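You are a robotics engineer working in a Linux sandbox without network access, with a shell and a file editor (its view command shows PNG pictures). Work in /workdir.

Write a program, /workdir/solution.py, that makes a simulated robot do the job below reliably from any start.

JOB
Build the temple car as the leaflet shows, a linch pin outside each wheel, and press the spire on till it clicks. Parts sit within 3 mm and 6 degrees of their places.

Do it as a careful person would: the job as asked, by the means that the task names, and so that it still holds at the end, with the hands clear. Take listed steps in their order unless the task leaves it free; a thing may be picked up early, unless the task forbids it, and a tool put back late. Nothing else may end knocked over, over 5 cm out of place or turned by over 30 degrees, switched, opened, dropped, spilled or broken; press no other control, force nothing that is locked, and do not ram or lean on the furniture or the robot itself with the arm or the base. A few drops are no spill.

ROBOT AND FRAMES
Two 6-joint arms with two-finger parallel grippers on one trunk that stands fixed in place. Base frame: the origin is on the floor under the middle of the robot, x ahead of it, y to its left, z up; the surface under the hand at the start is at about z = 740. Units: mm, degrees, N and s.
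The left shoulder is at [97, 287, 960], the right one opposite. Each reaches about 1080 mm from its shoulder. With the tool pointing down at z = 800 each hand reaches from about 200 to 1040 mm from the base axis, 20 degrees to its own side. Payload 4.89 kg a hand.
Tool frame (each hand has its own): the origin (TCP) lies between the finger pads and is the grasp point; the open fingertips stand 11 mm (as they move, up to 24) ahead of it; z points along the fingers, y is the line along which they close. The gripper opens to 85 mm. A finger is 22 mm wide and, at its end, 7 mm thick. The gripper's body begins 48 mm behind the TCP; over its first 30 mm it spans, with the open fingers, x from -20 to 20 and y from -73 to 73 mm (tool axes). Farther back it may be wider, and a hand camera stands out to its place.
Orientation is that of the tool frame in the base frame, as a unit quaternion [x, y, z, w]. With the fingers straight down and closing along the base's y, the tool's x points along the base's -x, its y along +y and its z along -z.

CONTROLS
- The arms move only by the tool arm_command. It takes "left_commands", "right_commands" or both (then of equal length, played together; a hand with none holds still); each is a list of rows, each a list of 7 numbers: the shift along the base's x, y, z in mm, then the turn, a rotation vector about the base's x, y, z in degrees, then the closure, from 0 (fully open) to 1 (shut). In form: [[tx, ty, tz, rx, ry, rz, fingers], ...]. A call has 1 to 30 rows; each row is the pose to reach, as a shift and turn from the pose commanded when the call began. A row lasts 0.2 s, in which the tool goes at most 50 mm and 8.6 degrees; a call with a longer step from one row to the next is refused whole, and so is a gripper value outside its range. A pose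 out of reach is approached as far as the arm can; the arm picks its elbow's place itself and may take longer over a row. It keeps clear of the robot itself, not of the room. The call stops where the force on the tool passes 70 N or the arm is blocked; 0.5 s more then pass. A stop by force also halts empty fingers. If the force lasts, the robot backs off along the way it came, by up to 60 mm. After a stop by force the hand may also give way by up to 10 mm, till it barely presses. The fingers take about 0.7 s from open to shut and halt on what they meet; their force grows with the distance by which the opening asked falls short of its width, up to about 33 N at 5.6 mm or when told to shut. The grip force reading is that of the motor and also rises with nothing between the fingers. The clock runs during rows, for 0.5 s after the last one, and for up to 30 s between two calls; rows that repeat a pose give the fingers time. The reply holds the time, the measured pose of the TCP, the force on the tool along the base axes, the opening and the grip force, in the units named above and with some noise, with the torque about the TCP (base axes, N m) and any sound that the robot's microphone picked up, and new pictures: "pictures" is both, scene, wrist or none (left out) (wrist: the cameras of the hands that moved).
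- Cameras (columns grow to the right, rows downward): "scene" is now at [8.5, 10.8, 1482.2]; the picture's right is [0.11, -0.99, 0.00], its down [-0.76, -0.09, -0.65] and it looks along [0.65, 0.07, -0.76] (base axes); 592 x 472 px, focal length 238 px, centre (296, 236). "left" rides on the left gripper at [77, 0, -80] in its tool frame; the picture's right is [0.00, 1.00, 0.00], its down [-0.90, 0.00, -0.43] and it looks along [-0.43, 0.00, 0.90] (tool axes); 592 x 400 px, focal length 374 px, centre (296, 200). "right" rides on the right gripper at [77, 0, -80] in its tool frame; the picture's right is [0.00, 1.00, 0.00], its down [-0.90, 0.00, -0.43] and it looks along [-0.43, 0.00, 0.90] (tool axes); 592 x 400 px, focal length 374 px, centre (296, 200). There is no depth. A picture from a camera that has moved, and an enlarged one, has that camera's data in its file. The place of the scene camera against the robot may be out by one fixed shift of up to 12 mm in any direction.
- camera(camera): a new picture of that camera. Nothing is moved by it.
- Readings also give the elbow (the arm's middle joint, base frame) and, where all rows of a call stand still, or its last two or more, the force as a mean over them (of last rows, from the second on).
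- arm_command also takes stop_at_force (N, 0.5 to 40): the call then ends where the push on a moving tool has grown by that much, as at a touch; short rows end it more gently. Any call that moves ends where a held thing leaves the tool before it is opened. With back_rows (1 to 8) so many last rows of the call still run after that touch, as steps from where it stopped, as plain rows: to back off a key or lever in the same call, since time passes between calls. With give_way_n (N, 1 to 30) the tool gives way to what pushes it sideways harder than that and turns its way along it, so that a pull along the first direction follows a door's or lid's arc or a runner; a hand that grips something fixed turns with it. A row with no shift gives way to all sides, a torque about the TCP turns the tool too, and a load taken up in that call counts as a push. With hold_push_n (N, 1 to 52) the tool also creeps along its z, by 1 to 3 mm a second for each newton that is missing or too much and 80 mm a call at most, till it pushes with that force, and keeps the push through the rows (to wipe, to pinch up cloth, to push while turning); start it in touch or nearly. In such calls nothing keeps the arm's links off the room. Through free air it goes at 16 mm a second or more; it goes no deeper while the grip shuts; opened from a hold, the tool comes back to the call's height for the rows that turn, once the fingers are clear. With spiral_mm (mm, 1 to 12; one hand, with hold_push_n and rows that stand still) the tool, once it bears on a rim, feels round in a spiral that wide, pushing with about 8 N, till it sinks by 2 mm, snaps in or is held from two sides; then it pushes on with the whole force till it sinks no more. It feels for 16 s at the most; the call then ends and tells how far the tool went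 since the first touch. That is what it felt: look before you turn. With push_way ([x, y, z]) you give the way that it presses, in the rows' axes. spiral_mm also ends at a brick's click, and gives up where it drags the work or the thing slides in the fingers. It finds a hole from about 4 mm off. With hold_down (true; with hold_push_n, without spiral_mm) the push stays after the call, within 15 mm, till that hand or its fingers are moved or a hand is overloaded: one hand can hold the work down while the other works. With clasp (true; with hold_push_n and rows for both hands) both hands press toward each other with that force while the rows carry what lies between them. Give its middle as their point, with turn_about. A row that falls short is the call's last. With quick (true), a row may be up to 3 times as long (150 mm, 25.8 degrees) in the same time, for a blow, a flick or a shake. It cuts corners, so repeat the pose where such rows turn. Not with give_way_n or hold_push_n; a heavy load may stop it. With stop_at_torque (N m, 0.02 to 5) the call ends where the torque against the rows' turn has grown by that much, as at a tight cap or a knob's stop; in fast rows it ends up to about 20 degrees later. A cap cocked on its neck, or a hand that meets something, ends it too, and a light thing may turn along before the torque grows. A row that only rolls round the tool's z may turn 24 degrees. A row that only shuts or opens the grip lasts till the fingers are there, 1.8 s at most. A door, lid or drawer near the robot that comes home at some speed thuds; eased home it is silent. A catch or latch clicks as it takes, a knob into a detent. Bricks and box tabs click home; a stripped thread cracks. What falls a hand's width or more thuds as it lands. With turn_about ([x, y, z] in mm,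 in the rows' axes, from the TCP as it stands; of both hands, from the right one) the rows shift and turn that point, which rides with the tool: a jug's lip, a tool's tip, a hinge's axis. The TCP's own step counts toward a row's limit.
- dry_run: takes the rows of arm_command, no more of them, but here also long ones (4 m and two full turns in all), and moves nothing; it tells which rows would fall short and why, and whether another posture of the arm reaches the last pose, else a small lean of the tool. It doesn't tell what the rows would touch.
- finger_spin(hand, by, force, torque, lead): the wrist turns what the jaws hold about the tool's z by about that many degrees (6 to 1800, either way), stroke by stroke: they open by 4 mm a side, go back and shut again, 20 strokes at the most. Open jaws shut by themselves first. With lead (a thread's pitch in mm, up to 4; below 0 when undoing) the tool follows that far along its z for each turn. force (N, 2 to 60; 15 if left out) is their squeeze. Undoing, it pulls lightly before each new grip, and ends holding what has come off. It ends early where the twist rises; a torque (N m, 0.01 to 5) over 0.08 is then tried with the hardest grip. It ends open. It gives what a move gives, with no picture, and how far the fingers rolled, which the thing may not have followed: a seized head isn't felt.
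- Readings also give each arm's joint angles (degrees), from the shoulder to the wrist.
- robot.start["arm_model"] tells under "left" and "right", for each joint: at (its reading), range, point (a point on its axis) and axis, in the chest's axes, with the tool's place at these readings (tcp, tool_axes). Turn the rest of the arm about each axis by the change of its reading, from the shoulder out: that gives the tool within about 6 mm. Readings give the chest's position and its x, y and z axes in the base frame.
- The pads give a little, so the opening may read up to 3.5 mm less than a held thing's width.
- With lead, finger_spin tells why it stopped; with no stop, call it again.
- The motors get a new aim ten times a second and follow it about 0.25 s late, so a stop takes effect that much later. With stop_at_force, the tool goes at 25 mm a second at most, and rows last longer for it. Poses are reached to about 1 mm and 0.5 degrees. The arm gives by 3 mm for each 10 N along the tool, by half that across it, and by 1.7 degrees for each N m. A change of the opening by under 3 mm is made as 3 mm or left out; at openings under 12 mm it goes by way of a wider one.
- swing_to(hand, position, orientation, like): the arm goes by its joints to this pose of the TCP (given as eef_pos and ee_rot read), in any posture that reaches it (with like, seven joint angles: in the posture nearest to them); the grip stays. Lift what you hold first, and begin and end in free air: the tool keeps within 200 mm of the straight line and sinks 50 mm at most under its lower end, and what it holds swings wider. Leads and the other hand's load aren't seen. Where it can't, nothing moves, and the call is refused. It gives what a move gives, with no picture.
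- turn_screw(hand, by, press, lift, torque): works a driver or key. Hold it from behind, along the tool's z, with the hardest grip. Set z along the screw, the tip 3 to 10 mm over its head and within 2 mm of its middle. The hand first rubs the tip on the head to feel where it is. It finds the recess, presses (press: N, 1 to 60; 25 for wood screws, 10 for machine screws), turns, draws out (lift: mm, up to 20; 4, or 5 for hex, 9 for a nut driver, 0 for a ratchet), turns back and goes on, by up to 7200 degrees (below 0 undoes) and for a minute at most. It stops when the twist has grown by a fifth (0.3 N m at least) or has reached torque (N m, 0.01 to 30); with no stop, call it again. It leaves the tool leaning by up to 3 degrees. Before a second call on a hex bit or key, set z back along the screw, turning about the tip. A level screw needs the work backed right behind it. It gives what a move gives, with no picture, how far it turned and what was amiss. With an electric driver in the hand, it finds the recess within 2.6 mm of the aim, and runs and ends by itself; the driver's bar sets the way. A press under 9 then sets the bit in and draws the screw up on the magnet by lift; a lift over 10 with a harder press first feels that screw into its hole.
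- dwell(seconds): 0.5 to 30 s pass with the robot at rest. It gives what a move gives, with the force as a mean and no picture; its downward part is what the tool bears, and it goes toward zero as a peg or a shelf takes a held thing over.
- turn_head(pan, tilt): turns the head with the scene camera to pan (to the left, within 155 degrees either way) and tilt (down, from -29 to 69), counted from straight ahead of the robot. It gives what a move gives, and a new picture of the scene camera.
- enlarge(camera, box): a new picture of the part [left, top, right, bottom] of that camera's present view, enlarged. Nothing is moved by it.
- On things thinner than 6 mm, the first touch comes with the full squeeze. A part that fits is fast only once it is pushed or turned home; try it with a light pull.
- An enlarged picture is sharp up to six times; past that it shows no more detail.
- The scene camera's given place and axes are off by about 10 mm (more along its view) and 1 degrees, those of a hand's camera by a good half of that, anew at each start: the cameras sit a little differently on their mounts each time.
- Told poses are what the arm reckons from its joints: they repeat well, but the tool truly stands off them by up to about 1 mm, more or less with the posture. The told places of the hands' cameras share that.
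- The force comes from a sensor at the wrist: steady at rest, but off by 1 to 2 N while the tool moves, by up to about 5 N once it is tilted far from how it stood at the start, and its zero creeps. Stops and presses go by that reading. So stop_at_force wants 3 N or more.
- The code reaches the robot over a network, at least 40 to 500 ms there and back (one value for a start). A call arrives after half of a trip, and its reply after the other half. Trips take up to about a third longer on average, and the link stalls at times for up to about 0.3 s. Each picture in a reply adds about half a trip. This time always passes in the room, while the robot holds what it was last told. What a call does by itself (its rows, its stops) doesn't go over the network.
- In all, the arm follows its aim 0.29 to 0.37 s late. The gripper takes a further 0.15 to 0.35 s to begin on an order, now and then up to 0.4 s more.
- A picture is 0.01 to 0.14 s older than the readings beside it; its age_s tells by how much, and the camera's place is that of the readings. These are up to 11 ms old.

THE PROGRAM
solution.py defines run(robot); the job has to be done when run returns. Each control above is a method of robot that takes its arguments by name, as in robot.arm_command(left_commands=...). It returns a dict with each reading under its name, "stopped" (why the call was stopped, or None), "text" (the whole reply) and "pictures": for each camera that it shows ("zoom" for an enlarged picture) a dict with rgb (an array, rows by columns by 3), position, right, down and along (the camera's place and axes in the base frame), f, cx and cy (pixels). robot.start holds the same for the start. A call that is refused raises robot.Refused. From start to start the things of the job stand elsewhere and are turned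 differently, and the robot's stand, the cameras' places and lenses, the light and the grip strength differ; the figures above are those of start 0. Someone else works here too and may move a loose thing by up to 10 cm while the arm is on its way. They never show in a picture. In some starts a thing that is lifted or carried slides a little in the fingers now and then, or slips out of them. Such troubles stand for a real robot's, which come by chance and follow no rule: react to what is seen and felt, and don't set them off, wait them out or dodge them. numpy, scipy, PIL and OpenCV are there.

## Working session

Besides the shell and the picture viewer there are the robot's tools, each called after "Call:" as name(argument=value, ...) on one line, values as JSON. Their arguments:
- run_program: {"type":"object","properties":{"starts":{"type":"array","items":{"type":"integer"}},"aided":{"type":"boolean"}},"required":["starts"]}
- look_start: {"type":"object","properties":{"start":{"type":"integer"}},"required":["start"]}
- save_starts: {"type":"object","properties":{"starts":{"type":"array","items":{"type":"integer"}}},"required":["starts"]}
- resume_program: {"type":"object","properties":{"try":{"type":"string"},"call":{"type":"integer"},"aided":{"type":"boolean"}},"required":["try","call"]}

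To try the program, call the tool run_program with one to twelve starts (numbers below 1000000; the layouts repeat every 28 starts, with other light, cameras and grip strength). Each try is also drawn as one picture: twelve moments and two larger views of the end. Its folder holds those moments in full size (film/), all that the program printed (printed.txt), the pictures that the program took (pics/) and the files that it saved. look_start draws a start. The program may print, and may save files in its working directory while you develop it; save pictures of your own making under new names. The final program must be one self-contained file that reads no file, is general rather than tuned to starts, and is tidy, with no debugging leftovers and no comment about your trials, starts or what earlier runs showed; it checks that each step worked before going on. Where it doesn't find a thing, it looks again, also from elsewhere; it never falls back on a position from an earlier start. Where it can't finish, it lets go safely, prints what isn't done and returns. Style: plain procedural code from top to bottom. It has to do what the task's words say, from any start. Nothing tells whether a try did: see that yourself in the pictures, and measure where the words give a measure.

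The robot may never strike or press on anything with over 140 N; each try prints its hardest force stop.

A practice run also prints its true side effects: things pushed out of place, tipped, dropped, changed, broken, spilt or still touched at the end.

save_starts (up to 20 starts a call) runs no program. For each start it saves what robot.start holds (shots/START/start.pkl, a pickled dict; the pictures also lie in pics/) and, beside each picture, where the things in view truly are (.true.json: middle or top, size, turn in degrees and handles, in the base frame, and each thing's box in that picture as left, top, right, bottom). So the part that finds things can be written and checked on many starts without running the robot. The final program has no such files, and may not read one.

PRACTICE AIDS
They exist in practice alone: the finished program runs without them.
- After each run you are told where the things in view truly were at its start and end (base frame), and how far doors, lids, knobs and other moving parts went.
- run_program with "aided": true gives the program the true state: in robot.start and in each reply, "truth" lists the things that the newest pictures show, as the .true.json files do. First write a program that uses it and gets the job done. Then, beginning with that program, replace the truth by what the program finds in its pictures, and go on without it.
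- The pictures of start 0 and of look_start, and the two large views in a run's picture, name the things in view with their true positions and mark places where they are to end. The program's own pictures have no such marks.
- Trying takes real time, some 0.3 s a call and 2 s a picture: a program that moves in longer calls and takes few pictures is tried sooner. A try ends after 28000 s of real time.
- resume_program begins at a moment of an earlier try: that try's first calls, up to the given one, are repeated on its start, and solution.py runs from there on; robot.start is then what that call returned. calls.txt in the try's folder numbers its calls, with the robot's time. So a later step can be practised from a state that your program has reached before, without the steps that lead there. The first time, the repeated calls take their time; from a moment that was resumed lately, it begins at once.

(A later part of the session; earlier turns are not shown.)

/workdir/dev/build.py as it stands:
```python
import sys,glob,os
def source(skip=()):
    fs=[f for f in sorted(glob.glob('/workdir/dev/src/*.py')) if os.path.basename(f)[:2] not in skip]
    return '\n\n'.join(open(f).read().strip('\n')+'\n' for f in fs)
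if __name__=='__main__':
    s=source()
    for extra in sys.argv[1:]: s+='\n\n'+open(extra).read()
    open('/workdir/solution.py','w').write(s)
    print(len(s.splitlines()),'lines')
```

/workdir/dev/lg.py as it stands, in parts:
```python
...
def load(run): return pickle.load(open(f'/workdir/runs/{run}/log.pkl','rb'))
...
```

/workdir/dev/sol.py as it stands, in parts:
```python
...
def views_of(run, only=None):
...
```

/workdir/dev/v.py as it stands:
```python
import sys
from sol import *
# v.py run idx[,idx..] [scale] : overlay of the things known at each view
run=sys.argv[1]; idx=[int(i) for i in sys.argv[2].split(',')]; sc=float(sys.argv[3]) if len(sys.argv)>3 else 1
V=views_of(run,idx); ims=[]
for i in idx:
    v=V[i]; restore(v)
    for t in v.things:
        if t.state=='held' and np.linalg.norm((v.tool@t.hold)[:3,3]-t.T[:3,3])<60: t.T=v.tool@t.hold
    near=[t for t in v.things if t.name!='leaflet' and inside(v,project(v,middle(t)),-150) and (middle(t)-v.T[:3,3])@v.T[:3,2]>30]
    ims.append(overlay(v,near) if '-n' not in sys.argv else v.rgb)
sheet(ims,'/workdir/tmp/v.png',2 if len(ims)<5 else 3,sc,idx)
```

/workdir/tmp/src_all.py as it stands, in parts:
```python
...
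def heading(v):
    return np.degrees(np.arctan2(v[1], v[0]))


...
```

```bash
cd /workdir/dev; export OMP_NUM_THREADS=1; cat > /tmp/a.py <<'E'
from sol import *
vs=views_of('036_start53',range(0,60))
last=None
for i,v in enumerate(vs[:60]):
    r=[(t.name,t.T[:2,3].round().tolist(),round(heading(t.T[:3,0]))) for t in v.things if t.name=='pillar rack']
    key=len(r)
    if key!=last: print(i,r)
    last=key
E
python3 - < /tmp/a.py; grep -n "pillar rack" ../runs/036_start53/log.txt | cut -c1-200 | head -30; ls ../runs/036_start53/; sed -n 1,200p src/55_finding.py
```

```text
0 []
23 [('pillar rack', [660.0, 330.0], 0), ('pillar rack', [660.0, -229.0], 0)]
45 [('pillar rack', [659.0, 331.0], 0), ('pillar rack', [660.0, -229.0], 0), ('pillar rack', [844.0, 36.0], 105)]
73: 119.4 c47 v22 pillar rack 1.0 [660. 330. 746.] score 3203 for 5684 of 6746 share 0.81 118
75: 119.4 c47 v22 -> pillar rack
80: 119.4 c47 v22 pillar rack 1.0 [854. 249. 746.] score 1874 for 9818 of 15353 share 0.47 301
83: 119.4 c47 v22 pillar rack 1.0 [ 660. -229.  746.] score 2886 for 5467 of 6535 share 0.9 150
85: 119.4 c47 v22 -> pillar rack
89: 119.4 c47 v22 pillar rack 1.0 [ 824. -141.  746.] score 2123 for 4395 of 11736 share 0.28 225
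97: 119.4 c47 v22 pillar rack 1.0 [ 853. -155.  746.] score 2900 for 6795 of 10352 share 0.4 214
158:  pillar rack [660. 330. 746.] tilt 0 0.81 
161:  pillar rack [ 660. -229.  746.] tilt 0 0.90 
210: 174.7 c61 v27 confirm pillar rack [659.5 330.7 745.9] moved [-0.3  0.5 -0. ] agree 0.95 share 0.97 62
296: 322.8 c111 v44 pillar rack 1.0 [844.  36. 746.] score 779 for 856 of 1458 share 0.29 59
300: 322.8 c111 v44 -> pillar rack
333: 418.4 c147 v55 confirm pillar rack [843.7  36.1 745.9] moved [-0.   0.2  0. ] agree 0.15 share 0.0 24
369: 514.0 c187 v66 confirm pillar rack [843.7  35.9 745.9] moved [0. 0. 0.] agree -0.99 share 0.0 22
413: 702.6 c253 v88 confirm pillar rack [ 660.3 -229.8  745.9] moved [-0.1 -0.4  0. ] agree 0.96 share 0.96 73
428: 732.2 c266 v92 confirm pillar rack [ 659.8 -230.1  745.9] moved [-0.5 -0.3 -0. ] agree 0.98 share 1.0 64
495: 945.7 c354 v121 confirm pillar rack [ 660.4 -229.8  745.9] moved [0.6 0.3 0. ] agree 0.97 share 1.0 79
513: 982.2 c369 v126 confirm pillar rack [659.7 330.5 745.9] moved [ 0.3 -0.2 -0. ] agree 0.99 share 1.0 35
527:1014.6 c383 v131 confirm pillar rack [659.8 330.4 745.9] moved [ 0.  -0.1 -0. ] agree 0.99 share 1.0 35
539:1048.0 c398 v136 confirm pillar rack [ 660.5 -229.3  745.9] moved [0.2 0.5 0. ] agree 0.96 share 1.0 74
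642:1257.0 c483 v169 confirm pillar rack [660.3 330.2 745.9] moved [ 0.5 -0.2  0. ] agree 0.98 share 1.0 48
674:1327.9 c512 v179 confirm pillar rack [ 660.4 -231.7  745.9] moved [-0.1 -2.3 -0. ] agree 0.9 share 0.62 29
calls.txt
film
film.png
log.txt
pics
printed.txt
solution.py
views.pkl
# ---------------------------------------------------------------- finding things

def new_thing(name, T):
    return Bag(name=name, shape=SHAPES[name], T=T, state='fixed' if name in RACKS + ('leaflet',) else 'loose',
               share=0.0, tries=0, stuck=False, studied=None)


def middle(thing):
    return apply(thing.T, thing.shape.centre)


def resting(name, tilt, yaw, place, floor):
    """The pose of a thing that rests at the height `floor` with its middle over a place."""
    T = turn('z', yaw) @ turn('y', tilt) @ shift(-SHAPES[name].centre)
    lift = 2 if name == 'pillar' and tilt == 0 else 0
    return shift(place[0], place[1], floor + lift - apply(T, SHAPES[name].skin)[:, 2].min()) @ T


def footing(thing):
    """The height of what a thing rests on: the table, or something that stands on it."""
    lowest = cloud([thing])[:, 2].min()
    return lowest + 0.5 if lowest > S.table.z + 4 else S.table.z


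def on_table(points, margin=0):
    return (np.abs(apply(inverse(S.table.T), points)[..., :2]) < S.table.half - margin).all(-1)


def outline_table(view):
    """Sets the outline of the table's grey top from a scene picture."""
    grid = np.stack(np.meshgrid(np.arange(250, 1600, 4.0), np.arange(-1100, 1100, 4.0), [S.table.z]), -1)[:, :, 0]
    rgb = cv2.GaussianBlur(sample(view.rgb, project(view, grid)).astype(np.float32), (0, 0), 1) + 1
    value = rgb.mean(2)
    tint = rgb / value[..., None]
    ahead = (np.abs(grid[..., 0] - 750) < 250) & (np.abs(grid[..., 1]) < 550) & (np.ptp(tint, axis=2) < 0.45)
    if ahead.sum() < 4000:
        raise Trouble('the table is not in view')
    value /= np.median(value[ahead])
    grey = (np.abs(tint - np.median(tint[ahead], axis=0)).max(2) < 0.09) & (value > 0.4) & (value < 1.33)
    labels = ndimage.label(ndimage.binary_opening(grey, np.ones((5, 5))))[0]
    top = grid[(np.bincount(labels[ahead], minlength=labels.max() + 1) > 400)[labels] & (labels > 0)]
    if not len(top):
        raise Trouble('the table is not in view')
    ticks = np.arange(-1500, 1800, 8.0)

    def profiles(yaw):
        return [ndimage.gaussian_filter1d(np.histogram(along, ticks)[0] * 1.0, 1)
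                for along in apply(turn('z', -yaw), top).T[:2]]

    yaw = max(np.arange(-20.25, 21, 0.5), key=lambda a: sum((np.diff(p) ** 2).sum() for p in profiles(a)))
    ends = np.array([ticks[np.flatnonzero(p > 0.45 * np.percentile(p[p > 1], 75))[[0, -1]] + (0, 1)]
                     for p in profiles(yaw)])
    S.table.T, S.table.half = turn('z', yaw) @ shift(*ends.mean(1), S.table.z), np.ptp(ends, axis=1) / 2


def find_leaflet(views, centre, span):
    """The leaning board whose border is brightest against what lies around it, within a span of a place."""
    edge = [(0, y, 0, 0, 0, 1) for y in np.linspace(-200, 200, 20)]
    edge += [(0, s * 215, z, 0, -s, 0) for s in (1, -1) for z in np.linspace(10, 280, 10)]
    points, inward = np.array(edge, float)[:, :3], np.array(edge, float)[:, 3:]
    whites = [cv2.morphologyEx((view.rgb * view.balance).min(2).astype(np.float32), cv2.MORPH_CLOSE, np.ones((5, 5)))
              for view in views]
    best, yaws = np.array(centre, float), np.arange(-21, 22, 3)
    for step in (8, 3):
        ticks = np.arange(-span, span + 1, step)
        places = best + np.stack(np.meshgrid(ticks, ticks, [0]), -1).reshape(-1, 3)
        scores = np.zeros((len(yaws), len(places)))
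        for score, yaw in zip(scores, yaws):
            T = turn('z', yaw) @ turn('y', LEAFLET_LEAN)
            for view, white in zip(views, whites):
                on, off = (project(view, places[:, None] + apply(T, points + s * (step + 2) * inward)) for s in (1, -1))
                contrast = np.log((sample(white, on) + 30) / (sample(white, off) + 30)).clip(-0.25, 0.25)
                score += (contrast * inside(view, on) * inside(view, off)).sum(1)
        i, k = np.unravel_index(scores.argmax(), scores.shape)
        best, yaw, yaws, span = places[k], yaws[i], yaws[i] + np.arange(-3, 3.1, 0.75), 12
    TRACE('leaflet', best.round(), yaw, scores.max().round(1))
    return new_thing('leaflet', shift(best) @ turn('z', yaw) @ turn('y', LEAFLET_LEAN))


def cover(view, mask, thing, margin):
    """Marks the pixels that a thing takes up."""
    points = apply(thing.T, thing.shape.skin)
    ahead = (points - view.T[:3, 3]) @ view.T[:3, 2]
    pixels = project(view, points[ahead > 20])
    shown = inside(view, pixels, 0.01)
    if shown.any():
        marks = np.ones(mask.shape, np.uint8)
        marks[tuple(pixels[shown].astype(int).T[::-1])] = 0
        scale = view.f / np.percentile(ahead[ahead > 20][shown], 20)
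        mask |= cv2.distanceTransform(marks, cv2.DIST_L2, 3) <= (2 + margin) * scale + 1


def all_pixels(view):
    height, width = view.rgb.shape[:2]
    return np.stack(np.meshgrid(np.arange(width) + 0.5, np.arange(height) + 0.5), -1).reshape(-1, 2)


def miscoloured(view):
    """The pixels on known things, and just around them, that do not have the colour of those things."""
    maps = colours_of(view)
    height, width = maps.shape[1:]
    things = [t for t in S.things if t.name != 'leaflet']
    pixels = all_pixels(view).reshape(height, width, 2)[::2, ::2]
    due = cast_all(things, view.T[:3, 3], rays_of(view, pixels.reshape(-1, 2)))[1].reshape(pixels.shape[:2])
    due = cv2.resize(due.astype(np.uint8), (width, height), interpolation=cv2.INTER_NEAREST)
    size = 2 * round(2.5 * view.f / (view.T[2, 3] - S.table.z)) + 1
    on_things, on_fingers = np.zeros((2, height, width), bool)
    for thing in things:
        cover(view, on_things, thing, 0.5)
    cover(view, on_fingers, view.fingers[0], 2)
    for colour, alike in ((RED, [RED]), (GREEN, [GREEN, DARK]), (GOLD, [GOLD, WOOD]), (WOOD, [WOOD, GOLD, CREAM]),
                          (CREAM, [CREAM, WOOD]), (DARK, [DARK, RED]), (HOLE, [DARK, RED, GOLD])):
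        near = cv2.dilate((due == colour).astype(np.uint8), np.ones((size, size), np.uint8)) > 0
        on_things &= ~(near & (maps[alike].max(0) > 0.3))
    return on_things & ~on_fingers


def unexplained(view):
    """The pixels in which new things may show: over the table, and clear of all that is known."""
    maps = colours_of(view)
    height, width = maps.shape[1:]
    places = on_level(view, all_pixels(view), S.table.z)
    known = np.zeros((height, width), bool)
    for thing in S.things + view.fingers:
        cover(view, known, thing, 0.5)
    for leaflet in named('leaflet', 'fixed'):
        behind = apply(inverse(leaflet.T), places).reshape(height, width, 3)
        known |= (behind[..., 0] > 0) & (np.abs(behind[..., 1]) < 228)
    top = on_table(places, 45).reshape(height, width).astype(np.uint8)
    near = on_table(places, -45).reshape(height, width)
    labels = ndimage.label(ndimage.binary_opening(near & ~known & (maps[PLAIN] > 0.7), np.ones((5, 5))))[0]
    bare = (np.bincount(labels.ravel()) > 0.04 * labels.size)[labels] & (labels > 0)
    if bare.any():
        cv2.fillConvexPoly(top, cv2.convexHull(cv2.findNonZero(bare.astype(np.uint8))), 1)
    return ((top > 0) | near & (maps[GREEN] > 0.5) & (maps[DARK] < 0.9)) & ~known


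def gains(view):
    """For each colour class: how much each pixel speaks for (1) or against (-1) a thing of that colour."""
    if not hasattr(view, 'gains'):
        maps = colours_of(view)
        fits = maps.copy()
        for due, seen, share in ((GOLD, WOOD, 0.65), (WOOD, GOLD, 0.4), (CREAM, WOOD, 0.6), (WOOD, CREAM, 0.4)):
            fits[due] = np.maximum(fits[due], share * maps[seen])
        unclear = np.maximum(maps[DARK], view.glare)
        view.gains = (1.5 * fits - 0.5 - 0.5 * maps[PLAIN] * (1 - fits)) * (1 - unclear * (1 - fits))
        view.gains[[DARK, PLAIN, HOLE]] = 0
    return view.gains


def stencil(view, shape, T, others=()):
    """Pixels on a thing, the colours due there, and the area in square mm that each stands for."""
    eye = view.T[:3, 3]
    skin = project(view, apply(T, shape.skin[::7]))
    low, high = skin.min(0), skin.max(0)
    ticks = (np.arange(20) + 0.5) / 20
    pixels = low + np.stack(np.meshgrid(ticks, ticks), -1).reshape(-1, 2) * (high - low)
    rays = rays_of(view, pixels)
    depth, colour = cast(shape, T, eye, rays)
    hit = np.isfinite(depth) & (colour < DARK) & (depth < cast_all(others, eye, rays)[0] + 0.5)
    area = np.prod(high - low) / 400 * (np.linalg.norm(apply(T, shape.centre) - eye) / view.f) ** 2
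    return pixels[hit], colour[hit], area


def evidence(view, thing, others=(), mask=None):
    """The area that speaks for a thing at its pose, less that against it, and the area that shows at all."""
    if (middle(thing) - view.T[:3, 3]) @ view.T[:3, 2] < 40:
        return np.zeros(2)
    pixels, colour, area = stencil(view, thing.shape, thing.T, list(others) + view.fingers)
    shown = inside(view, pixels, 1)
    u, v = pixels[shown].astype(int).T
    weight = np.ones(len(u)) if mask is None else mask[v, u]
    return area * np.array([gains(view)[colour[shown], v, u] @ weight, weight.sum()])


def guesses(view, patch, postures, floor):
    """For each posture (name, tilt, range of turns), the pose that best explains a patch of the picture."""
    v, u = np.nonzero(patch)
    centre = np.array([u.mean(), v.mean()]) + 0.5
    place = on_level(view, centre, floor + 20)[0]
    scale = view.f / np.linalg.norm(place - view.T[:3, 3])
    present = colours_of(view)[:, v, u].sum(1) / scale ** 2
    table = np.pad(gains(view) * view.mask, ((0, 0), (1, 1), (1, 1)))
    limits = np.array(table.shape[:0:-1]) - 1
    closeness = cv2.distanceTransform((~patch).astype(np.uint8), cv2.DIST_L2, 3)
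    found = []
    for name, tilt, span in postures:
        shape, best = SHAPES[name], None
        step = max(1, round(scale * max(1.5, shape.radius / 14)))
        spots = np.argwhere(closeness[::step, ::step] < 0.45 * shape.radius * scale)[:, ::-1] * step
        for yaw in np.arange(0, span or 1, 12):
            height = apply(resting(name, tilt, yaw, place, floor), shape.centre)[2]
            T = resting(name, tilt, yaw, on_level(view, centre, height)[0], floor)
            pixels, colour, area = stencil(view, shape, T)
            if np.minimum(np.bincount(colour, minlength=8) * area, present).sum() < 0.2 * len(colour) * area:
                break
            q = (spots[:, None] + np.floor(pixels - centre + 1.5).astype(int)).clip(0, limits)
            score = table[colour, q[..., 1], q[..., 0]].sum(1) * area
            if best is None or score.max() > best[0]:
                there = on_level(view, spots[score.argmax()] + 0.5, height)[0]
```

```bash
cd /workdir/dev; sed -n 200,420p src/55_finding.py; sed -n 288,302p ../runs/036_start53/log.txt | cut -c1-200
```

```text
                there = on_level(view, spots[score.argmax()] + 0.5, height)[0]
                best = score.max(), name, resting(name, tilt, yaw, there, floor)
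        if best and best[0] > 15:
            found.append(best)
    return sorted(found, key=lambda guess: -guess[0])


def shape_area(shape):
    return np.prod(np.sort(np.ptp(shape.skin, axis=0))[1:])


def neighbours(thing, within=60):
    return [t for t in S.things if t is not thing
            and np.linalg.norm(middle(t) - middle(thing)) < t.shape.radius + thing.shape.radius + within]


def buried(thing, host):
    """The share of a thing's surface that lies inside another thing."""
    points, within = cloud([thing])[::5], True
    for eye in middle(host) + 1e4 * np.array([Z, -Z]):
        far = np.linalg.norm(points - eye, axis=1)
        within = within & (cast(host.shape, host.T, eye, (points - eye) / far[:, None])[0] < far - 1)
    return within.mean()


def clashes(thing):
    """The loose things that take up the same room as this one, so that they cannot both be there."""
    return [t for t in neighbours(thing, 0)
            if t.state == thing.state == 'loose' and max(buried(thing, t), buried(t, thing)) > 0.1]


def level_prior(thing, slack=10):
    """A thing on the table may slide and turn, but hardly rise or tilt."""
    round_upright = thing.name not in RACKS + ('body', 'canopy') and abs(thing.T[2, 2]) > 0.9
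    return stiffness([slack, slack, 0.01], [0.003, 0.003, 0.1 if round_upright else 15])


def convincing(agreement, share):
    return min(agreement, share) > 0.25 and agreement + share > 0.85


def patches_in(views, near, within, least=60):
    """The patches of seed pixels that lie in reach and near a place, the largest first."""
    patches = []
    for view in views:
        count, labels, stats, centres = cv2.connectedComponentsWithStats(view.seeds.astype(np.uint8))
        places = on_level(view, centres, S.table.z + 10)
        areas = stats[:, 4] * (np.linalg.norm(places - view.T[:3, 3], axis=1) / view.f) ** 2
        wanted = (areas > least) & (np.hypot(places[:, 0] - SHOULDER[0], np.abs(places[:, 1]) - SHOULDER[1]) < REACH)
        if near is not None:
            wanted &= np.hypot(*(places - near).T[:2]) < within
        patches += [Bag(area=areas[k], view=view, labels=labels, label=k, centre=centres[k:k + 1])
                    for k in range(1, count) if wanted[k]]
    return sorted(patches, key=lambda patch: -patch.area)


def discover(views, names, near=None, within=150):
    """Adds the things on the table that explain patches for which nothing known accounts."""
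    postures = [(name, *rest) for name in names for rest in RESTS[name] + UPSETS.get(name, [])]
    for view in views:
        view.mask = unexplained(view)
        view.seeds = view.mask & (colours_of(view)[RED:CREAM].max(0) > 0.5)
    for _ in range(40 * len(views)):
        patch = next(iter(patches_in(views, near, within)), None)
        if patch is None:
            return
        rivals = guesses(patch.view, patch.labels == patch.label, postures, S.table.z)[:4]
        winner, most = None, 0
        for score, name, T in rivals:
            if score < 0.5 * rivals[0][0]:
                break
            thing = new_thing(name, T)
            seeing = [v for v in views if evidence(v, thing, mask=v.mask)[1] > 30]
            found = fit(thing, seeing, level_prior(thing), neighbours(thing), (5, 2.5, 1.2))
            thing.T, thing.share = found.T, found.share
            for_it, shown = sum((evidence(v, thing, mask=v.mask) for v in seeing), np.zeros(2))
            TRACE(name, round(T[2, 2], 1), middle(thing).round(), 'score', round(score), 'for', round(for_it), 'of', round(shown), 'share', round(found.share, 2), found.count)
            merit = for_it * (0.5 + found.share) * all(t.share < found.share for t in clashes(thing))
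            if convincing(for_it / max(shown, 0.3 * shape_area(thing.shape)), found.share) and merit > most:
                winner, most = thing, merit
        TRACE('->', winner and winner.name)
        if winner is None:
            patch.view.seeds &= patch.labels != patch.label
            continue
        for thing in clashes(winner):
            lose(thing)
        S.things.append(winner)
        for view in views:
            known = ~view.mask
            cover(view, known, winner, 0.5)
            view.mask = ~known
            view.seeds &= view.mask


def bright_colours(name):
    return [c for c in np.unique(SHAPES[name].lathes[0].colours) if c < WOOD] + [GOLD] * (name == 'canopy')


def stray_patches(views, name, colours, near, within):
    """Patches in the colours of a part for which no known thing accounts, each with the place that it lies over."""
    for view in views:
        view.mask = unexplained(view) | miscoloured(view)
        seeds = view.mask & (colours_of(view)[colours].max(0) > 0.5)
        view.seeds = ndimage.binary_opening(seeds, np.ones((2, 2)))
    patches = [p for p in patches_in(views, near, within, 15) if p.area < 2 * shape_area(SHAPES[name])]
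    for patch in patches:
        eye, ray = patch.view.T[:3, 3], rays_of(patch.view, patch.centre)
        patch.place = eye + ray[0] * min(cast_all(S.things, eye, ray)[0][0], (S.table.z - eye[2]) / ray[0, 2])
    return patches


def suspects(views, name, near=None, within=150):
    """The places at which the views show most of a part's colours for no known reason."""
    patches, places = stray_patches(views, name, bright_colours(name), near, within), []
    for patch in patches:
        patch.weight = sum(p.area ** 0.5 for p in patches if np.linalg.norm(p.place - patch.place) < 25)
    for patch in sorted(patches, key=lambda patch: -patch.weight):
        if on_table(patch.place, -35) and all(np.linalg.norm(patch.place - place) > 45 for place in places):
            places.append(patch.place)
    return places


def perched_guesses(views, name, near):
    """The likeliest poses, at any height and tilt, in which a part would account for stray patches near a place."""
    postures = [(name, 0, 0), (name, 180, 0)] + [(name, tilt, 360) for tilt in (25, 50, 72, 90, 108, 130, 155)]
    trials = []
    for patch in stray_patches(views, name, bright_colours(name) + [WOOD] * (name == 'pin'), near, 120)[:4]:
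        for _, _, T in guesses(patch.view, patch.labels == patch.label, postures, patch.place[2]):
            way = unit(patch.view.T[:3, 3] - apply(T, SHAPES[name].centre))
            row = [new_thing(name, shift(far * way) @ T)
                   for far in np.arange(max(-45, (S.table.z - patch.place[2]) / way[2]), 46, 4)]
            others = neighbours(row[len(row) // 2], 120)
            scores = [sum(evidence(view, trial, others, view.mask)[0] for view in views) for trial in row]
            trials.append((max(scores), row[np.argmax(scores)].T))
    return [T for _, T in sorted(trials, key=lambda trial: -trial[0])[:6]]


def find_perched(views, name, near, starts=()):
    """A part that lies at any height and tilt, on other things or against them, if several views agree on it."""
    best = None
    for T in [*starts, *perched_guesses(views, name, near)]:
        trial = new_thing(name, T)
        others = neighbours(trial, 120)
        found = fit(trial, views, stiffness([5, 5, 5], [12, 12, 12]), others, (5, 2.5, 1.2, 0.8))
        for_it, shown = np.array([evidence(view, found, others, view.mask) for view in views]).T
        trial.T, trial.share = found.T, found.share
        TRACE('perched', name, middle(found).round(), 'tilt', angle(found.T[:3, 2], Z), 'share', found.share, found.count, 'for', for_it.round(), 'of', shown.round())
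        agreed = for_it.sum() > 0.45 * shown.sum() and (for_it > 0.08 * shape_area(trial.shape)).sum() > 1
        if agreed and trial.share > (best.share if best else 0.42) and cloud([trial])[:, 2].min() > S.table.z - 2:
            best = trial
    return best


def gap_to(thing, others):
    return cKDTree(cloud([thing])).query(cloud(others), distance_upper_bound=10)[0].min(initial=10)


def leaning_poses(thing, way):
    """The thing's pose, and those in which one side is raised, each moved along a way till it rests on the table."""
    poses = [about(middle(thing), turn(turn('z', yaw)[:3, 0], 14)) @ thing.T
             for yaw in heading(thing.T[:3, 2]) + np.arange(90, 450, 60)]
    return [thing.T] + [shift(way / way[2] * (S.table.z - apply(T, thing.shape.skin)[:, 2].min())) @ T for T in poses]


def fit_leaning(view, thing, others):
    """The best fit for a thing that does not lie flat, but has one side raised by something else."""
    fits = [fit(Bag(shape=thing.shape, T=T), [view], stiffness([4, 4, 3], [8, 8, 8]), others, (4, 2.5, 1.2, 0.8))
            for T in leaning_poses(thing, view.T[:3, 3] - middle(thing))]
    return max(fits, key=lambda found: found.share * (cloud([found])[:, 2].min() > S.table.z - 1.5))


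def confirm(view, thing):
    """Refits a thing that should show in the view. Tells whether it is there; None if too little of it shows."""
    others = neighbours(thing, 120)
    for_it, shown = evidence(view, thing, others)
    if shown < 0.3 * shape_area(thing.shape) and (shown < 150 or for_it > -0.3 * shown):
        return None
    found = fit(thing, [view], level_prior(thing, 6), others, (5, 2.5, 1.2, 0.8))
    if found.share < 0.6:
        unmoved = fit(thing, [view], level_prior(thing, 6), others, (1.5, 0.8))
        found = unmoved if unmoved.share > found.share - 0.1 else found
    if found.share < 0.6 and thing.state == 'loose' and for_it > 0 and gap_to(found, others) < 8:
        leaning = fit_leaning(view, found, others)
        better = leaning.share > max(0.7, found.share + 0.2) and leaning.count > 0.6 * found.count
        if better and cloud([leaning])[:, 2].min() > S.table.z - 1.5:
            found = leaning
    for_it, shown = evidence(view, found, others)
    TRACE('confirm', thing.name, middle(found).round(1), 'moved', (middle(found) - middle(thing)).round(1), 'agree', for_it / max(shown, 1), 'share', found.share, found.count)
    if not convincing(for_it / max(shown, 1), found.share):
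        return False
    thing.T, thing.share = found.T, found.share
    return True


def lose(thing):
    """Strikes a thing off the list, and notes that it has to be looked for."""
    S.things.remove(thing)
    S.lost.append(thing)


def count_over(name):
    """How many more things of a name are listed than the leaflet asks for."""
    return sum(t.name == name for t in S.things) - sum(slot.name == name for slot in S.slots)


def short_of(name):
    return count_over(name) < 0


def review(view, near, within=110):
    """Brings the list of things on the table up to date around a place."""
    for thing in [t for t in S.things if t.state in ('loose', 'fixed') and t.name != 'leaflet']:
        if np.linalg.norm((middle(thing) - near)[:2]) < within and confirm(view, thing) is False:
            for_it, shown = evidence(view, thing, neighbours(thing, 120))
            if for_it < -0.6 * shown or thing.state == 'loose' and (thing.share > 0.6 or for_it < 0.3 * shown):
                lose(thing)
    discover([view], [name for name in RESTS if name != 'body'], near, within + 30)
 301.8 c103 v42 load left left wheel share 0.85 301 moved [-0.05 -0.04  0.05] [-0.    0.03  0.13] w 56.7
 305.1 c104 v42 wheel stage False [-0.   -0.71  0.69]
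 307.6 c105 v42 insert wheel (0.4, 0) out -0.19 at [-0.33 -0.44] F [ 0.1  0.9 -0.2]
 312.0 c108 v43 car body 0.92 470 moved [ 0.6  -0.67 -0.1 ] 0.09
 312.0 c108 v43 seated wheel 0 share 0.94 n 249 score 1.83 at [-0.89 -0.03  0.52] tilt 0.4
 312.0 c108 v43 == step wheel
 322.8 c111 v44 confirm wheel [908.3   4.1 768.9] moved [0.9 0.2 0. ] agree 0.84 share 0.94 310
 322.8 c111 v44 confirm pin [917.5  83.4 745.8] moved [ 0.5  1.4 -0. ] agree 0.81 share 0.98 82
 322.8 c111 v44 pillar rack 1.0 [844.  36. 746.] score 779 for 856 of 1458 share 0.29 59
 322.8 c111 v44 pin rack 1.0 [845.  28. 750.] score 751 for 784 of 1132 share 0.21 82
 322.8 c111 v44 yellow tier 1.0 [847.  18. 752.] score 467 for 427 of 1352 share 0.09 171
 322.8 c111 v44 wheel rack 1.0 [865.  16. 745.] score 452 for 256 of 617 share 0.1 83
 322.8 c111 v44 -> pillar rack
 322.8 c111 v44 wheel rack 1.0 [899.  -7. 745.] score 67 for 17 of 227 share 0.05 42
 322.8 c111 v44 pin 0.0 [913.  -4. 746.] score 35 for 19 of 75 share 0.0 58
```

```bash
cd /workdir/dev; cat src/60_looking.py
```

```text
# ---------------------------------------------------------------- looking with the hands' cameras

def hand_view(hand, picture):
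    """A hand camera's picture, placed where the arm's readings put the camera."""
    view = make_view(picture, np.eye(4), S.balance[hand])
    view.tool = pose(view.told[:3, :3] @ CAMERA[:3, :3].T, tool(hand)[:3, 3])
    view.told = view.tool @ CAMERA
    view.T = view.told @ S.fix[hand]
    view.fingers = [fingers_at(hand, view.tool)]
    KEEP(hand, view)
    return view


@lru_cache(maxsize=None)
def finger_shape(width):
    return solid([], finger_blocks(width))


def fingers_at(hand, T):
    """A hand's fingers, as far open as they are now, as a thing at the pose T."""
    return Bag(shape=finger_shape(round(width_of(hand), 1)), T=T)


def look(hand, points=None):
    """A new picture; with points, an enlarged one of the part that holds them."""
    if points is None:
        return hand_view(hand, note(S.robot.camera(camera=hand))['pictures'][hand])
    lens = S.lens[hand]
    lens.T = tool(hand) @ CAMERA @ S.fix[hand]
    pixels, size = project(lens, points), np.array(lens.rgb.shape[1::-1])
    half = size * np.clip(((np.ptp(pixels, axis=0) + 24) / size).max(), 1 / 5.8, 1) / 2
    centre = np.clip((pixels.min(0) + pixels.max(0)) / 2, half, size - half)
    box = [int(round(x)) for x in (*(centre - half), *(centre + half))]
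    return hand_view(hand, note(S.robot.enlarge(camera=hand, box=box))['pictures']['zoom'])


def outward(hand, place, degrees):
    """The turn that makes downward fingers point away from the shoulder, for more reach."""
    return turn(np.cross(place - shoulder(hand), Z), degrees)


def vantage(hand, target, yaw, far, lean=10, aside=0):
    """A clear pose in reach from which the camera, on the side of `yaw`, sees the target; or None."""
    blocks, points = blocks_of(hand), thinned(cloud([t for t in S.things if t is not S.held[hand]], target, 600))
    for slant in (0, 15, 30):
        R = outward(hand, target, slant) @ downward(yaw, lean)
        T = shift(target - apply(R @ CAMERA, (aside, -0.06 * far - abs(aside) / 3, far))) @ R
        if reaches(hand, T, 3) and room(hand, T, blocks, points) > 30:
            return T
    return None


def view_of(hand, target, far=260):
    """Takes the camera to where it sees a place, by the shortest turn of the wrist."""
    now = heading(S.aim[hand][:3, 0])
    for extra in (0, 80, 160):
        for yaw in now + np.array([0, 45, -45, 90, -90, 135, -135, 180]):
            T = vantage(hand, target, yaw, far + extra)
            if T is not None:
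                travel(hand, T, None if S.held[hand] else FULL_OPENING)
                return look(hand)
    raise Trouble('the %s hand cannot get a view' % hand)


def go_around(target, far):
    """Takes a camera to three sides of a place that are far apart, and yields the hand at each."""
    used = []
    for _ in range(3):
        spots = [(min([abs(wrap(yaw - u)) for u in used] + [150]) - abs(lean + 15) + 10 * (yaw % 90 > 0)
                  - 40 * (distance(S.aim[hand], rest_pose(hand)) < 10), yaw, hand, lean)
                 for yaw in range(0, 360, 45) for hand in HANDS for lean in (-15, 0)]
        for _, yaw, hand, lean in sorted(spots, reverse=True):
            T = vantage(hand, target, heading(S.body.T[:3, 0]) + yaw, far, lean)
            if T is not None:
                used.append(yaw)
                travel(hand, T, FULL_OPENING)
                yield hand
                break


def close_views(name, place):
    """Enlarged pictures, from three sides, of a place at which a part may lie."""
    half = SHAPES[name].radius + 30
    box = place + block_corners(block((-half, half), (-half, half), (0, half), PLAIN)[None])
    return [look(hand, box) for hand in go_around(place + 15 * Z, 260)]


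def unstudied(thing):
    return thing.studied is None or np.linalg.norm(middle(thing) - thing.studied) > 10


def refit_level(thing, views):
    """Takes a thing's place and turn from views, if it fits them well. Gives the fit."""
    found = fit(thing, views, level_prior(thing, 3), neighbours(thing, 120), (3, 1.5, 0.8))
    TRACE('study', thing.name, middle(found).round(1), 'moved', (middle(found) - middle(thing)).round(1), 'share', found.share, found.count)
    if found.share > 0.55 and found.count > 30:
        thing.T, thing.share = found.T, found.share
    return found


def study(thing):
    """Looks at a thing closely from three sides, and fits it anew, however it leans, with what lies next to it."""
    place = np.r_[middle(thing)[:2], footing(thing)]
    views = close_views(thing.name, place)
    for neighbour in neighbours(thing, 10):
        if neighbour.state == 'loose' or neighbour.name in RACKS:
            refit_level(neighbour, views)
    level = refit_level(thing, views)
    for_it, shown = sum((evidence(view, level, neighbours(thing, 120)) for view in views), np.zeros(2))
    S.things.remove(thing)
    perched = find_perched(views, thing.name, place, leaning_poses(thing, Z))
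    S.things.append(thing)
    if perched and perched.share > level.share + 0.05:
        thing.T, thing.share = perched.T, perched.share
    elif shown > 100 and for_it < 0.1 * shown:
        lose(thing)
    thing.studied = middle(thing)
    TRACE('studied', thing.name, middle(thing).round(1), 'tilt', angle(thing.T[:3, 2], Z), thing.share, thing in S.things)


def nearer_hand(place):
    return 'left' if place[1] > 0 else 'right'


def named(name, state='loose'):
    return [t for t in S.things if t.name == name and t.state == state]


def rest_both():
    for hand in sorted(HANDS, key=lambda h: -S.aim[h][2, 3]):
        if distance(S.aim[hand], rest_pose(hand)) > 10:
            travel(hand, rest_pose(hand), alone=False)


def find_body():
    """Finds table, leaflet and car body in the scene camera's picture, turning the head if need be."""
    for head in (None, (0, 48), (15, 42), (-15, 42)):
        reply = S.robot.camera(camera='scene') if head is None else S.robot.turn_head(pan=head[0], tilt=head[1])
        picture = note(reply)['pictures']['scene']
        view = make_view(picture, np.eye(4), grey_balance(np.asarray(picture['rgb'])))
        KEEP('scene', view)
        try:
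            outline_table(view)
        except Trouble:
            continue
        S.things = [find_leaflet([view], S.table.T[:3, 3], 300)]
        discover([view], ['body'])
        del S.things[2:]
        if named('body'):
            return
    if not S.things:
        raise Trouble('the table is not found')
    survey()
    S.surveys = 0
    if not named('body'):
        raise Trouble('the car body is not found')


def car_parts():
    return [t for t in S.things if t.state in ('base', 'mounted')]


def seek_car(view, span=150):
    """The pose near the recorded one at which the car's colours from above agree best with a view, and how well."""
    ticks = np.arange(-87.5, 88, 7)
    eye = middle(S.body) + 1e4 * Z
    rays = apply(S.body.T, [(x, y, DECK) for x in ticks for y in ticks]) - eye
    rays /= np.linalg.norm(rays, axis=1, keepdims=True)
    depth, colour = cast_all(car_parts(), eye, rays)
    points, colour = eye + depth[colour < DARK, None] * rays[colour < DARK], colour[colour < DARK]
    table = np.pad(gains(view), ((0, 0), (1, 1), (1, 1)))
    move, yaws = np.eye(4), np.arange(-180, 180, 9)
    for step in (10, 2.5):
        ticks = np.arange(-span, span + 1, step)
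        shifts = np.stack(np.meshgrid(ticks, ticks, [0]), -1).reshape(-1, 3) + move[:3, 3]
        scores = np.zeros((len(yaws), len(shifts)))
        for score, yaw in zip(scores, yaws):
            moved = apply(about(middle(S.body), turn('z', yaw)), points) + shifts[:, None]
            q = (project(view, moved) + 1).astype(int).clip(0, np.array(table.shape[:0:-1]) - 1)
            score += table[colour, q[..., 1], q[..., 0]].mean(1) - abs(yaw) / 4000
        i, k = np.unravel_index(scores.argmax(), scores.shape)
        move, yaw, yaws, span = shift(shifts[k]), yaws[i], yaws[i] + np.arange(-8, 9, 2), 12.5
    return move @ about(middle(S.body), turn('z', yaw)) @ S.body.T, scores.max()


def refit_car(view, least=0.55):
    """Takes the poses of body and canopy from a view. Tells whether either was found in it."""
    slack = 8
    for thing in [S.body] + named('canopy', 'mounted'):
        prior = stiffness([slack, slack, 0.15], [0.03, 0.03, 0.5 + slack / 2])
        found = fit(thing, [view], prior, [t for t in S.things if t is not thing], (6, 3, 1.5, 0.8)[slack < 8:])
        TRACE('car', thing.name, found.share, found.count, 'moved', found.T[:3, 3] - thing.T[:3, 3], turned(found.T, thing.T))
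        if found.share > least and found.count > 50:
            if slack == 8:
                place_body(levelled(found.T @ inverse(thing.T) @ S.body.T))
            if thing is not S.body:
                thing.T = found.T
            slack = 1
    return slack == 1


def sight_body(hand):
    """Looks at the car from above, wherever it now stands nearby, and takes its pose from that picture."""
    before = S.body.T
    for far in (260, 380, 480):
        view = view_of(hand, middle(S.body), far + max(middle(t)[2] for t in car_parts()) - S.table.z)
        if not S.calibrated[hand]:
            view.balance = S.balance[hand] = grey_balance(view.rgb)
        T, agreement = seek_car(view)
        TRACE('seek', T[:3, 3] - before[:3, 3], turned(T, before), agreement)
        place_body(T)
        if agreement > 0.35 and refit_car(view, 0.25):
            S.ready = S.ready and distance(S.body.T, before) < 15 and turned(S.body.T, before) < 8
            return
        place_body(before)
    raise Trouble('the car body is not where it was seen')


def keep_track(hand, view):
    """Refits the car to a view, or else finds it anew. Tells whether it was in the view as expected."""
    if refit_car(view):
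        return True
    sight_body(other(hand) if S.held[hand] else hand)
    return False


def car_is_off(view):
    """Whether a view shows that the car is not where it is recorded."""
    others = [t for t in S.things if t is not S.body]
    found = fit(S.body, [view], stiffness([1, 1, 0.15], [0.03, 0.03, 1]), others, (3, 1.5, 0.8))
    if found.count > 40:
        return found.share < 0.18
    view.seeds = unexplained(view) & (colours_of(view)[RED] > 0.5)
    return bool(patches_in([view], middle(S.body), 250, 2500))


def look_below(hand, place, within=110):
    """Brings the records up to date, the car's too, around a place under the hand."""
    view, here, opening = look(hand), S.aim[hand], S.opening[hand]
    if car_is_off(view):
        TRACE('car is off')
        sight_body(hand)
        travel(hand, here, opening)
    review(view, place, within)


def levelled(T):
    return shift(*T[:2, 3], S.table.z) @ turn('z', heading(T[:3, 0]))


def place_body(T):
    """Records the body's pose, and with it that of every part on it."""
    S.body.T = T
    for thing in S.things:
        if thing.state == 'mounted':
            thing.T = T @ thing.seat


def touch_deck(hand):
    """The body's pose with the height at which the shut fingers feel its deck; None if they cannot."""
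    for y, yaw in [(y, heading(S.aim[hand][:3, 0]) + a) for a in (0, 90, -90, 180) for y in (58, -58)]:
        T = shift(apply(S.body.T, (0, y, DECK + fingertip(0)))) @ downward(yaw)
        if reaches(hand, shift(0, 0, 45) @ T) and room(hand, T, hand_blocks(0), surroundings(hand, [S.body])) > 15:
            travel(hand, shift(0, 0, 45) @ T, 0)
            touched = feel(hand, [shift(0, 0, 6) @ T], 4) or feel(hand, [shift(0, 0, -8) @ T], 3, 1.5)
            rise = tool(hand)[2, 3] - T[2, 3]
            TRACE('deck', hand, touched, rise, force_on(hand))
            glide(hand, shift(0, 0, 45) @ T, 30, 0)
            return shift(0, 0, rise) @ S.body.T if touched and abs(rise) < 8 else None
    return None


def calibrate(hand):
    """Works out how the camera sits on the hand, from views all round the body and a touch on its deck."""
    for last in (False, False, False, True):
        sight_body(hand)
        first = heading(S.aim[hand][:3, 0])
        poses = [vantage(hand, middle(S.body), first + 60 * k, 270, (15, 0, 10)[k % 3], (80, -80)[k % 2])
                 for k in range(6)]
        poses = sorted((T for T in poses if T is not None), key=lambda T: solve_arm(hand, T).joints[5])
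        views, fits = [], []
        for T in poses[::1 if solve_arm(hand, S.aim[hand]).joints[5] < 0 else -1]:
            travel(hand, T)
            view = look(hand)
            found = fit(S.body, [view], level_prior(S.body, 20), stages=(14, 7))
            found = fit(found, [view], stiffness([10, 10, 10], [2, 2, 5]), stages=(5, 2.5, 1.2, 0.8))
            TRACE('cal', hand, (found.T[:3, 3] - S.body.T[:3, 3]).round(1), round(found.share, 2))
            if found.share > 0.5:
                views.append(view)
                fits.append(found)
        if len(views) < 3:
            continue
        S.fix[hand], T = solve_mount(views, fits, S.body.T, 3)
        place_body(T)
        touched = touch_deck(hand)
        if touched is None and not last:
            continue
        S.fix[hand], T = solve_mount(views, fits, levelled(T) if touched is None else touched, 0.1)
        place_body(T)
        S.heights[hand] = T[2, 3]
        S.table.z = float(np.mean(list(S.heights.values())))
        misses = [np.linalg.norm(apply(v.told @ S.fix[hand] @ inverse(v.T) @ f.T, f.shape.centre) - middle(S.body))
                  for v, f in zip(views, fits)]
        TRACE('fix', hand, S.fix[hand][:3, 3].round(2), np.degrees(rotation_vector(S.fix[hand])).round(2), T[:3, 3].round(2), np.round(misses, 2))
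        if max(misses) < 2.5:
            S.calibrated[hand] = True
            return
    raise Trouble('the %s camera could not be calibrated' % hand)


def survey():
    """Looks over the whole table with both hands, and lists afresh what lies on it."""
    rest_both()
    near = apply(S.table.T, (-S.table.half[0], 0, 0))
    yaw, lean, ahead, aside = ((180, 12, 40, 0), (180, -5, -60, 70), (150, 20, 130, -70))[S.surveys % 3]
    height = max(390, max(apply(t.T, t.shape.skin)[:, 2].max() for t in S.things) - S.table.z + 140)
    views = []
    for row, column in ((0, 1), (0, -1), (1, -1), (1, 1)):
        goals = {}
        for hand in HANDS:
            eye = near + (ahead + 190 * row, aside + side(hand) * 310 + column * 155, 0)
            eye[2] = S.table.z + height
            for back in range(0, 400, 20):
                R = downward(180 + side(hand) * (180 - yaw), lean - 6 * row - back / 8)
                goals[hand] = shift(eye - (back, 0, 0) - apply(R, CAMERA[:3, 3])) @ R
                if reaches(hand, goals[hand], 3):
                    break
            S.opening[hand] = S.opening[hand] if S.held[hand] else FULL_OPENING
        reply = play({hand: by_joints(hand, S.aim[hand], goals[hand]) for hand in HANDS}, pictures='wrist')
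        if reply['stopped']:
            raise Trouble(reply['stopped'])
        views += [hand_view(hand, reply['pictures'][hand]) for hand in HANDS]
    leaflet = find_leaflet(views, named('leaflet', 'fixed')[0].T[:3, 3] * (1, 1, 0) + S.table.z * Z, 40)
    old = [t for t in S.things if t.state in ('loose', 'fixed') and t.name != 'leaflet']
    S.things = [leaflet] + [t for t in S.things if t.state not in ('loose', 'fixed')]
    discover(views, [name for name in RESTS if name != 'body' or not S.body])
    for thing in old:
        apart = all(np.linalg.norm(middle(t) - middle(thing)) > 15 for t in S.things)
        if apart and thing.state == 'loose' and short_of(thing.name) and any(confirm(view, thing) for view in views):
            S.things.append(thing)
    S.surveys += 1
    TRACE('survey', *['\n  %s %s tilt %.0f %.2f' % (t.name, middle(t).round(), angle(t.T[:3, 2], Z), t.share) for t in S.things])
    return views


def begin(robot):
    S.robot, S.readings = robot, dict(robot.start)
    S.table, S.things, S.body, S.heights, S.site = Bag(z=740.0), [], None, {}, None
    S.slots, S.inspected, S.ready, S.clicked = leaflet_steps(), set(), False, False
    S.lost, S.used_places, S.failed_grasps, S.bad_sites, S.surveys, S.falls = [], [], [], [], 0, 0
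    S.aim = {hand: tool(hand) for hand in HANDS}
    S.opening = {hand: width_of(hand) for hand in HANDS}
    S.held = {hand: None for hand in HANDS}
    S.fix = {hand: np.eye(4) for hand in HANDS}
    S.calibrated = {hand: False for hand in HANDS}
    S.balance = {hand: np.ones(3, np.float32) for hand in HANDS}
    S.lens = {hand: make_view(robot.start['pictures'][hand], np.eye(4), None) for hand in HANDS}
```

```bash
cd /workdir/dev; export OMP_NUM_THREADS=1; python3 v.py 036_start53 44,55 1 >/dev/null; cat > /tmp/a.py <<'E'
import pickle,glob,numpy as np,collections
from sol import *
for run in sorted(glob.glob('/workdir/runs/03[0-26]_start*')+glob.glob('/workdir/runs/035_start*')):
    try: f=open(run+'/views.pkl','rb')
    except: continue
    last=None; out=[]; i=0
    while True:
        try: d=pickle.load(f)
        except Exception: break
        c=collections.Counter(t['name'] for t in d['things'] if 'rack' in t['name'])
        key=(c['wheel rack'],c['pin rack'],c['pillar rack'])
        if key!=last and key!=(0,0,0): out.append((i,key))
        last=key; i+=1
    print(run[-12:],out)
E
python3 - < /tmp/a.py
```

```text
030_start112 [(23, (4, 2, 2))]
030_start113 [(23, (4, 2, 2))]
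030_start114 [(23, (4, 2, 2))]
030_start115 [(23, (4, 2, 2))]
030_start116 [(23, (4, 2, 2))]
030_start117 [(23, (4, 2, 2)), (98, (4, 2, 3)), (108, (4, 2, 2))]
030_start118 [(22, (4, 2, 2))]
030_start119 [(23, (4, 2, 2))]
030_start120 [(23, (4, 2, 2))]
030_start121 [(24, (4, 2, 2)), (143, (4, 2, 1)), (153, (5, 2, 1)), (175, (6, 2, 1))]
/030_start96 [(22, (4, 2, 2))]
/030_start97 [(23, (6, 2, 3))]
031_start122 [(23, (4, 2, 2))]
031_start123 [(23, (4, 2, 2))]
031_start124 [(22, (4, 2, 2)), (126, (5, 2, 2))]
031_start125 [(23, (4, 2, 2))]
031_start140 [(23, (4, 2, 2))]
031_start141 [(23, (4, 2, 2))]
031_start142 [(23, (4, 2, 2))]
031_start143 [(23, (4, 2, 2))]
031_start144 [(23, (4, 2, 2))]
031_start145 [(23, (4, 2, 2))]
031_start146 [(22, (4, 2, 2))]
031_start147 [(23, (4, 2, 2))]
032_start143 [(23, (4, 2, 2))]
032_start145 [(23, (4, 2, 2))]
032_start148 [(23, (4, 2, 2))]
032_start149 [(24, (4, 2, 2))]
032_start150 [(23, (4, 2, 2))]
032_start151 [(23, (4, 2, 2))]
032_start152 [(22, (4, 2, 2))]
032_start153 [(23, (4, 2, 2))]
032_start168 [(23, (4, 2, 2))]
032_start169 [(23, (4, 2, 2))]
032_start174 [(22, (4, 2, 2))]
032_start175 [(23, (4, 2, 2))]
/035_start15 [(22, (4, 2, 2))]
/035_start24 [(22, (4, 2, 2))]
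/035_start25 [(23, (4, 2, 2))]
/036_start42 [(23, (4, 2, 2))]
/036_start43 [(22, (4, 2, 2)), (31, (5, 2, 2))]
/036_start44 [(22, (4, 2, 2))]
/036_start45 [(23, (4, 2, 2))]
/036_start46 [(22, (4, 2, 2))]
/036_start47 [(22, (4, 2, 2))]
/036_start48 [(22, (4, 2, 2))]
/036_start49 [(23, (4, 2, 2)), (27, (5, 2, 2))]
/036_start50 [(22, (4, 2, 2))]
/036_start51 [(23, (4, 2, 3))]
/036_start52 [(22, (4, 2, 2)), (103, (4, 2, 3))]
/036_start53 [(23, (4, 2, 2)), (45, (4, 2, 3)), (65, (5, 2, 3)), (67, (5, 2, 2))]
```

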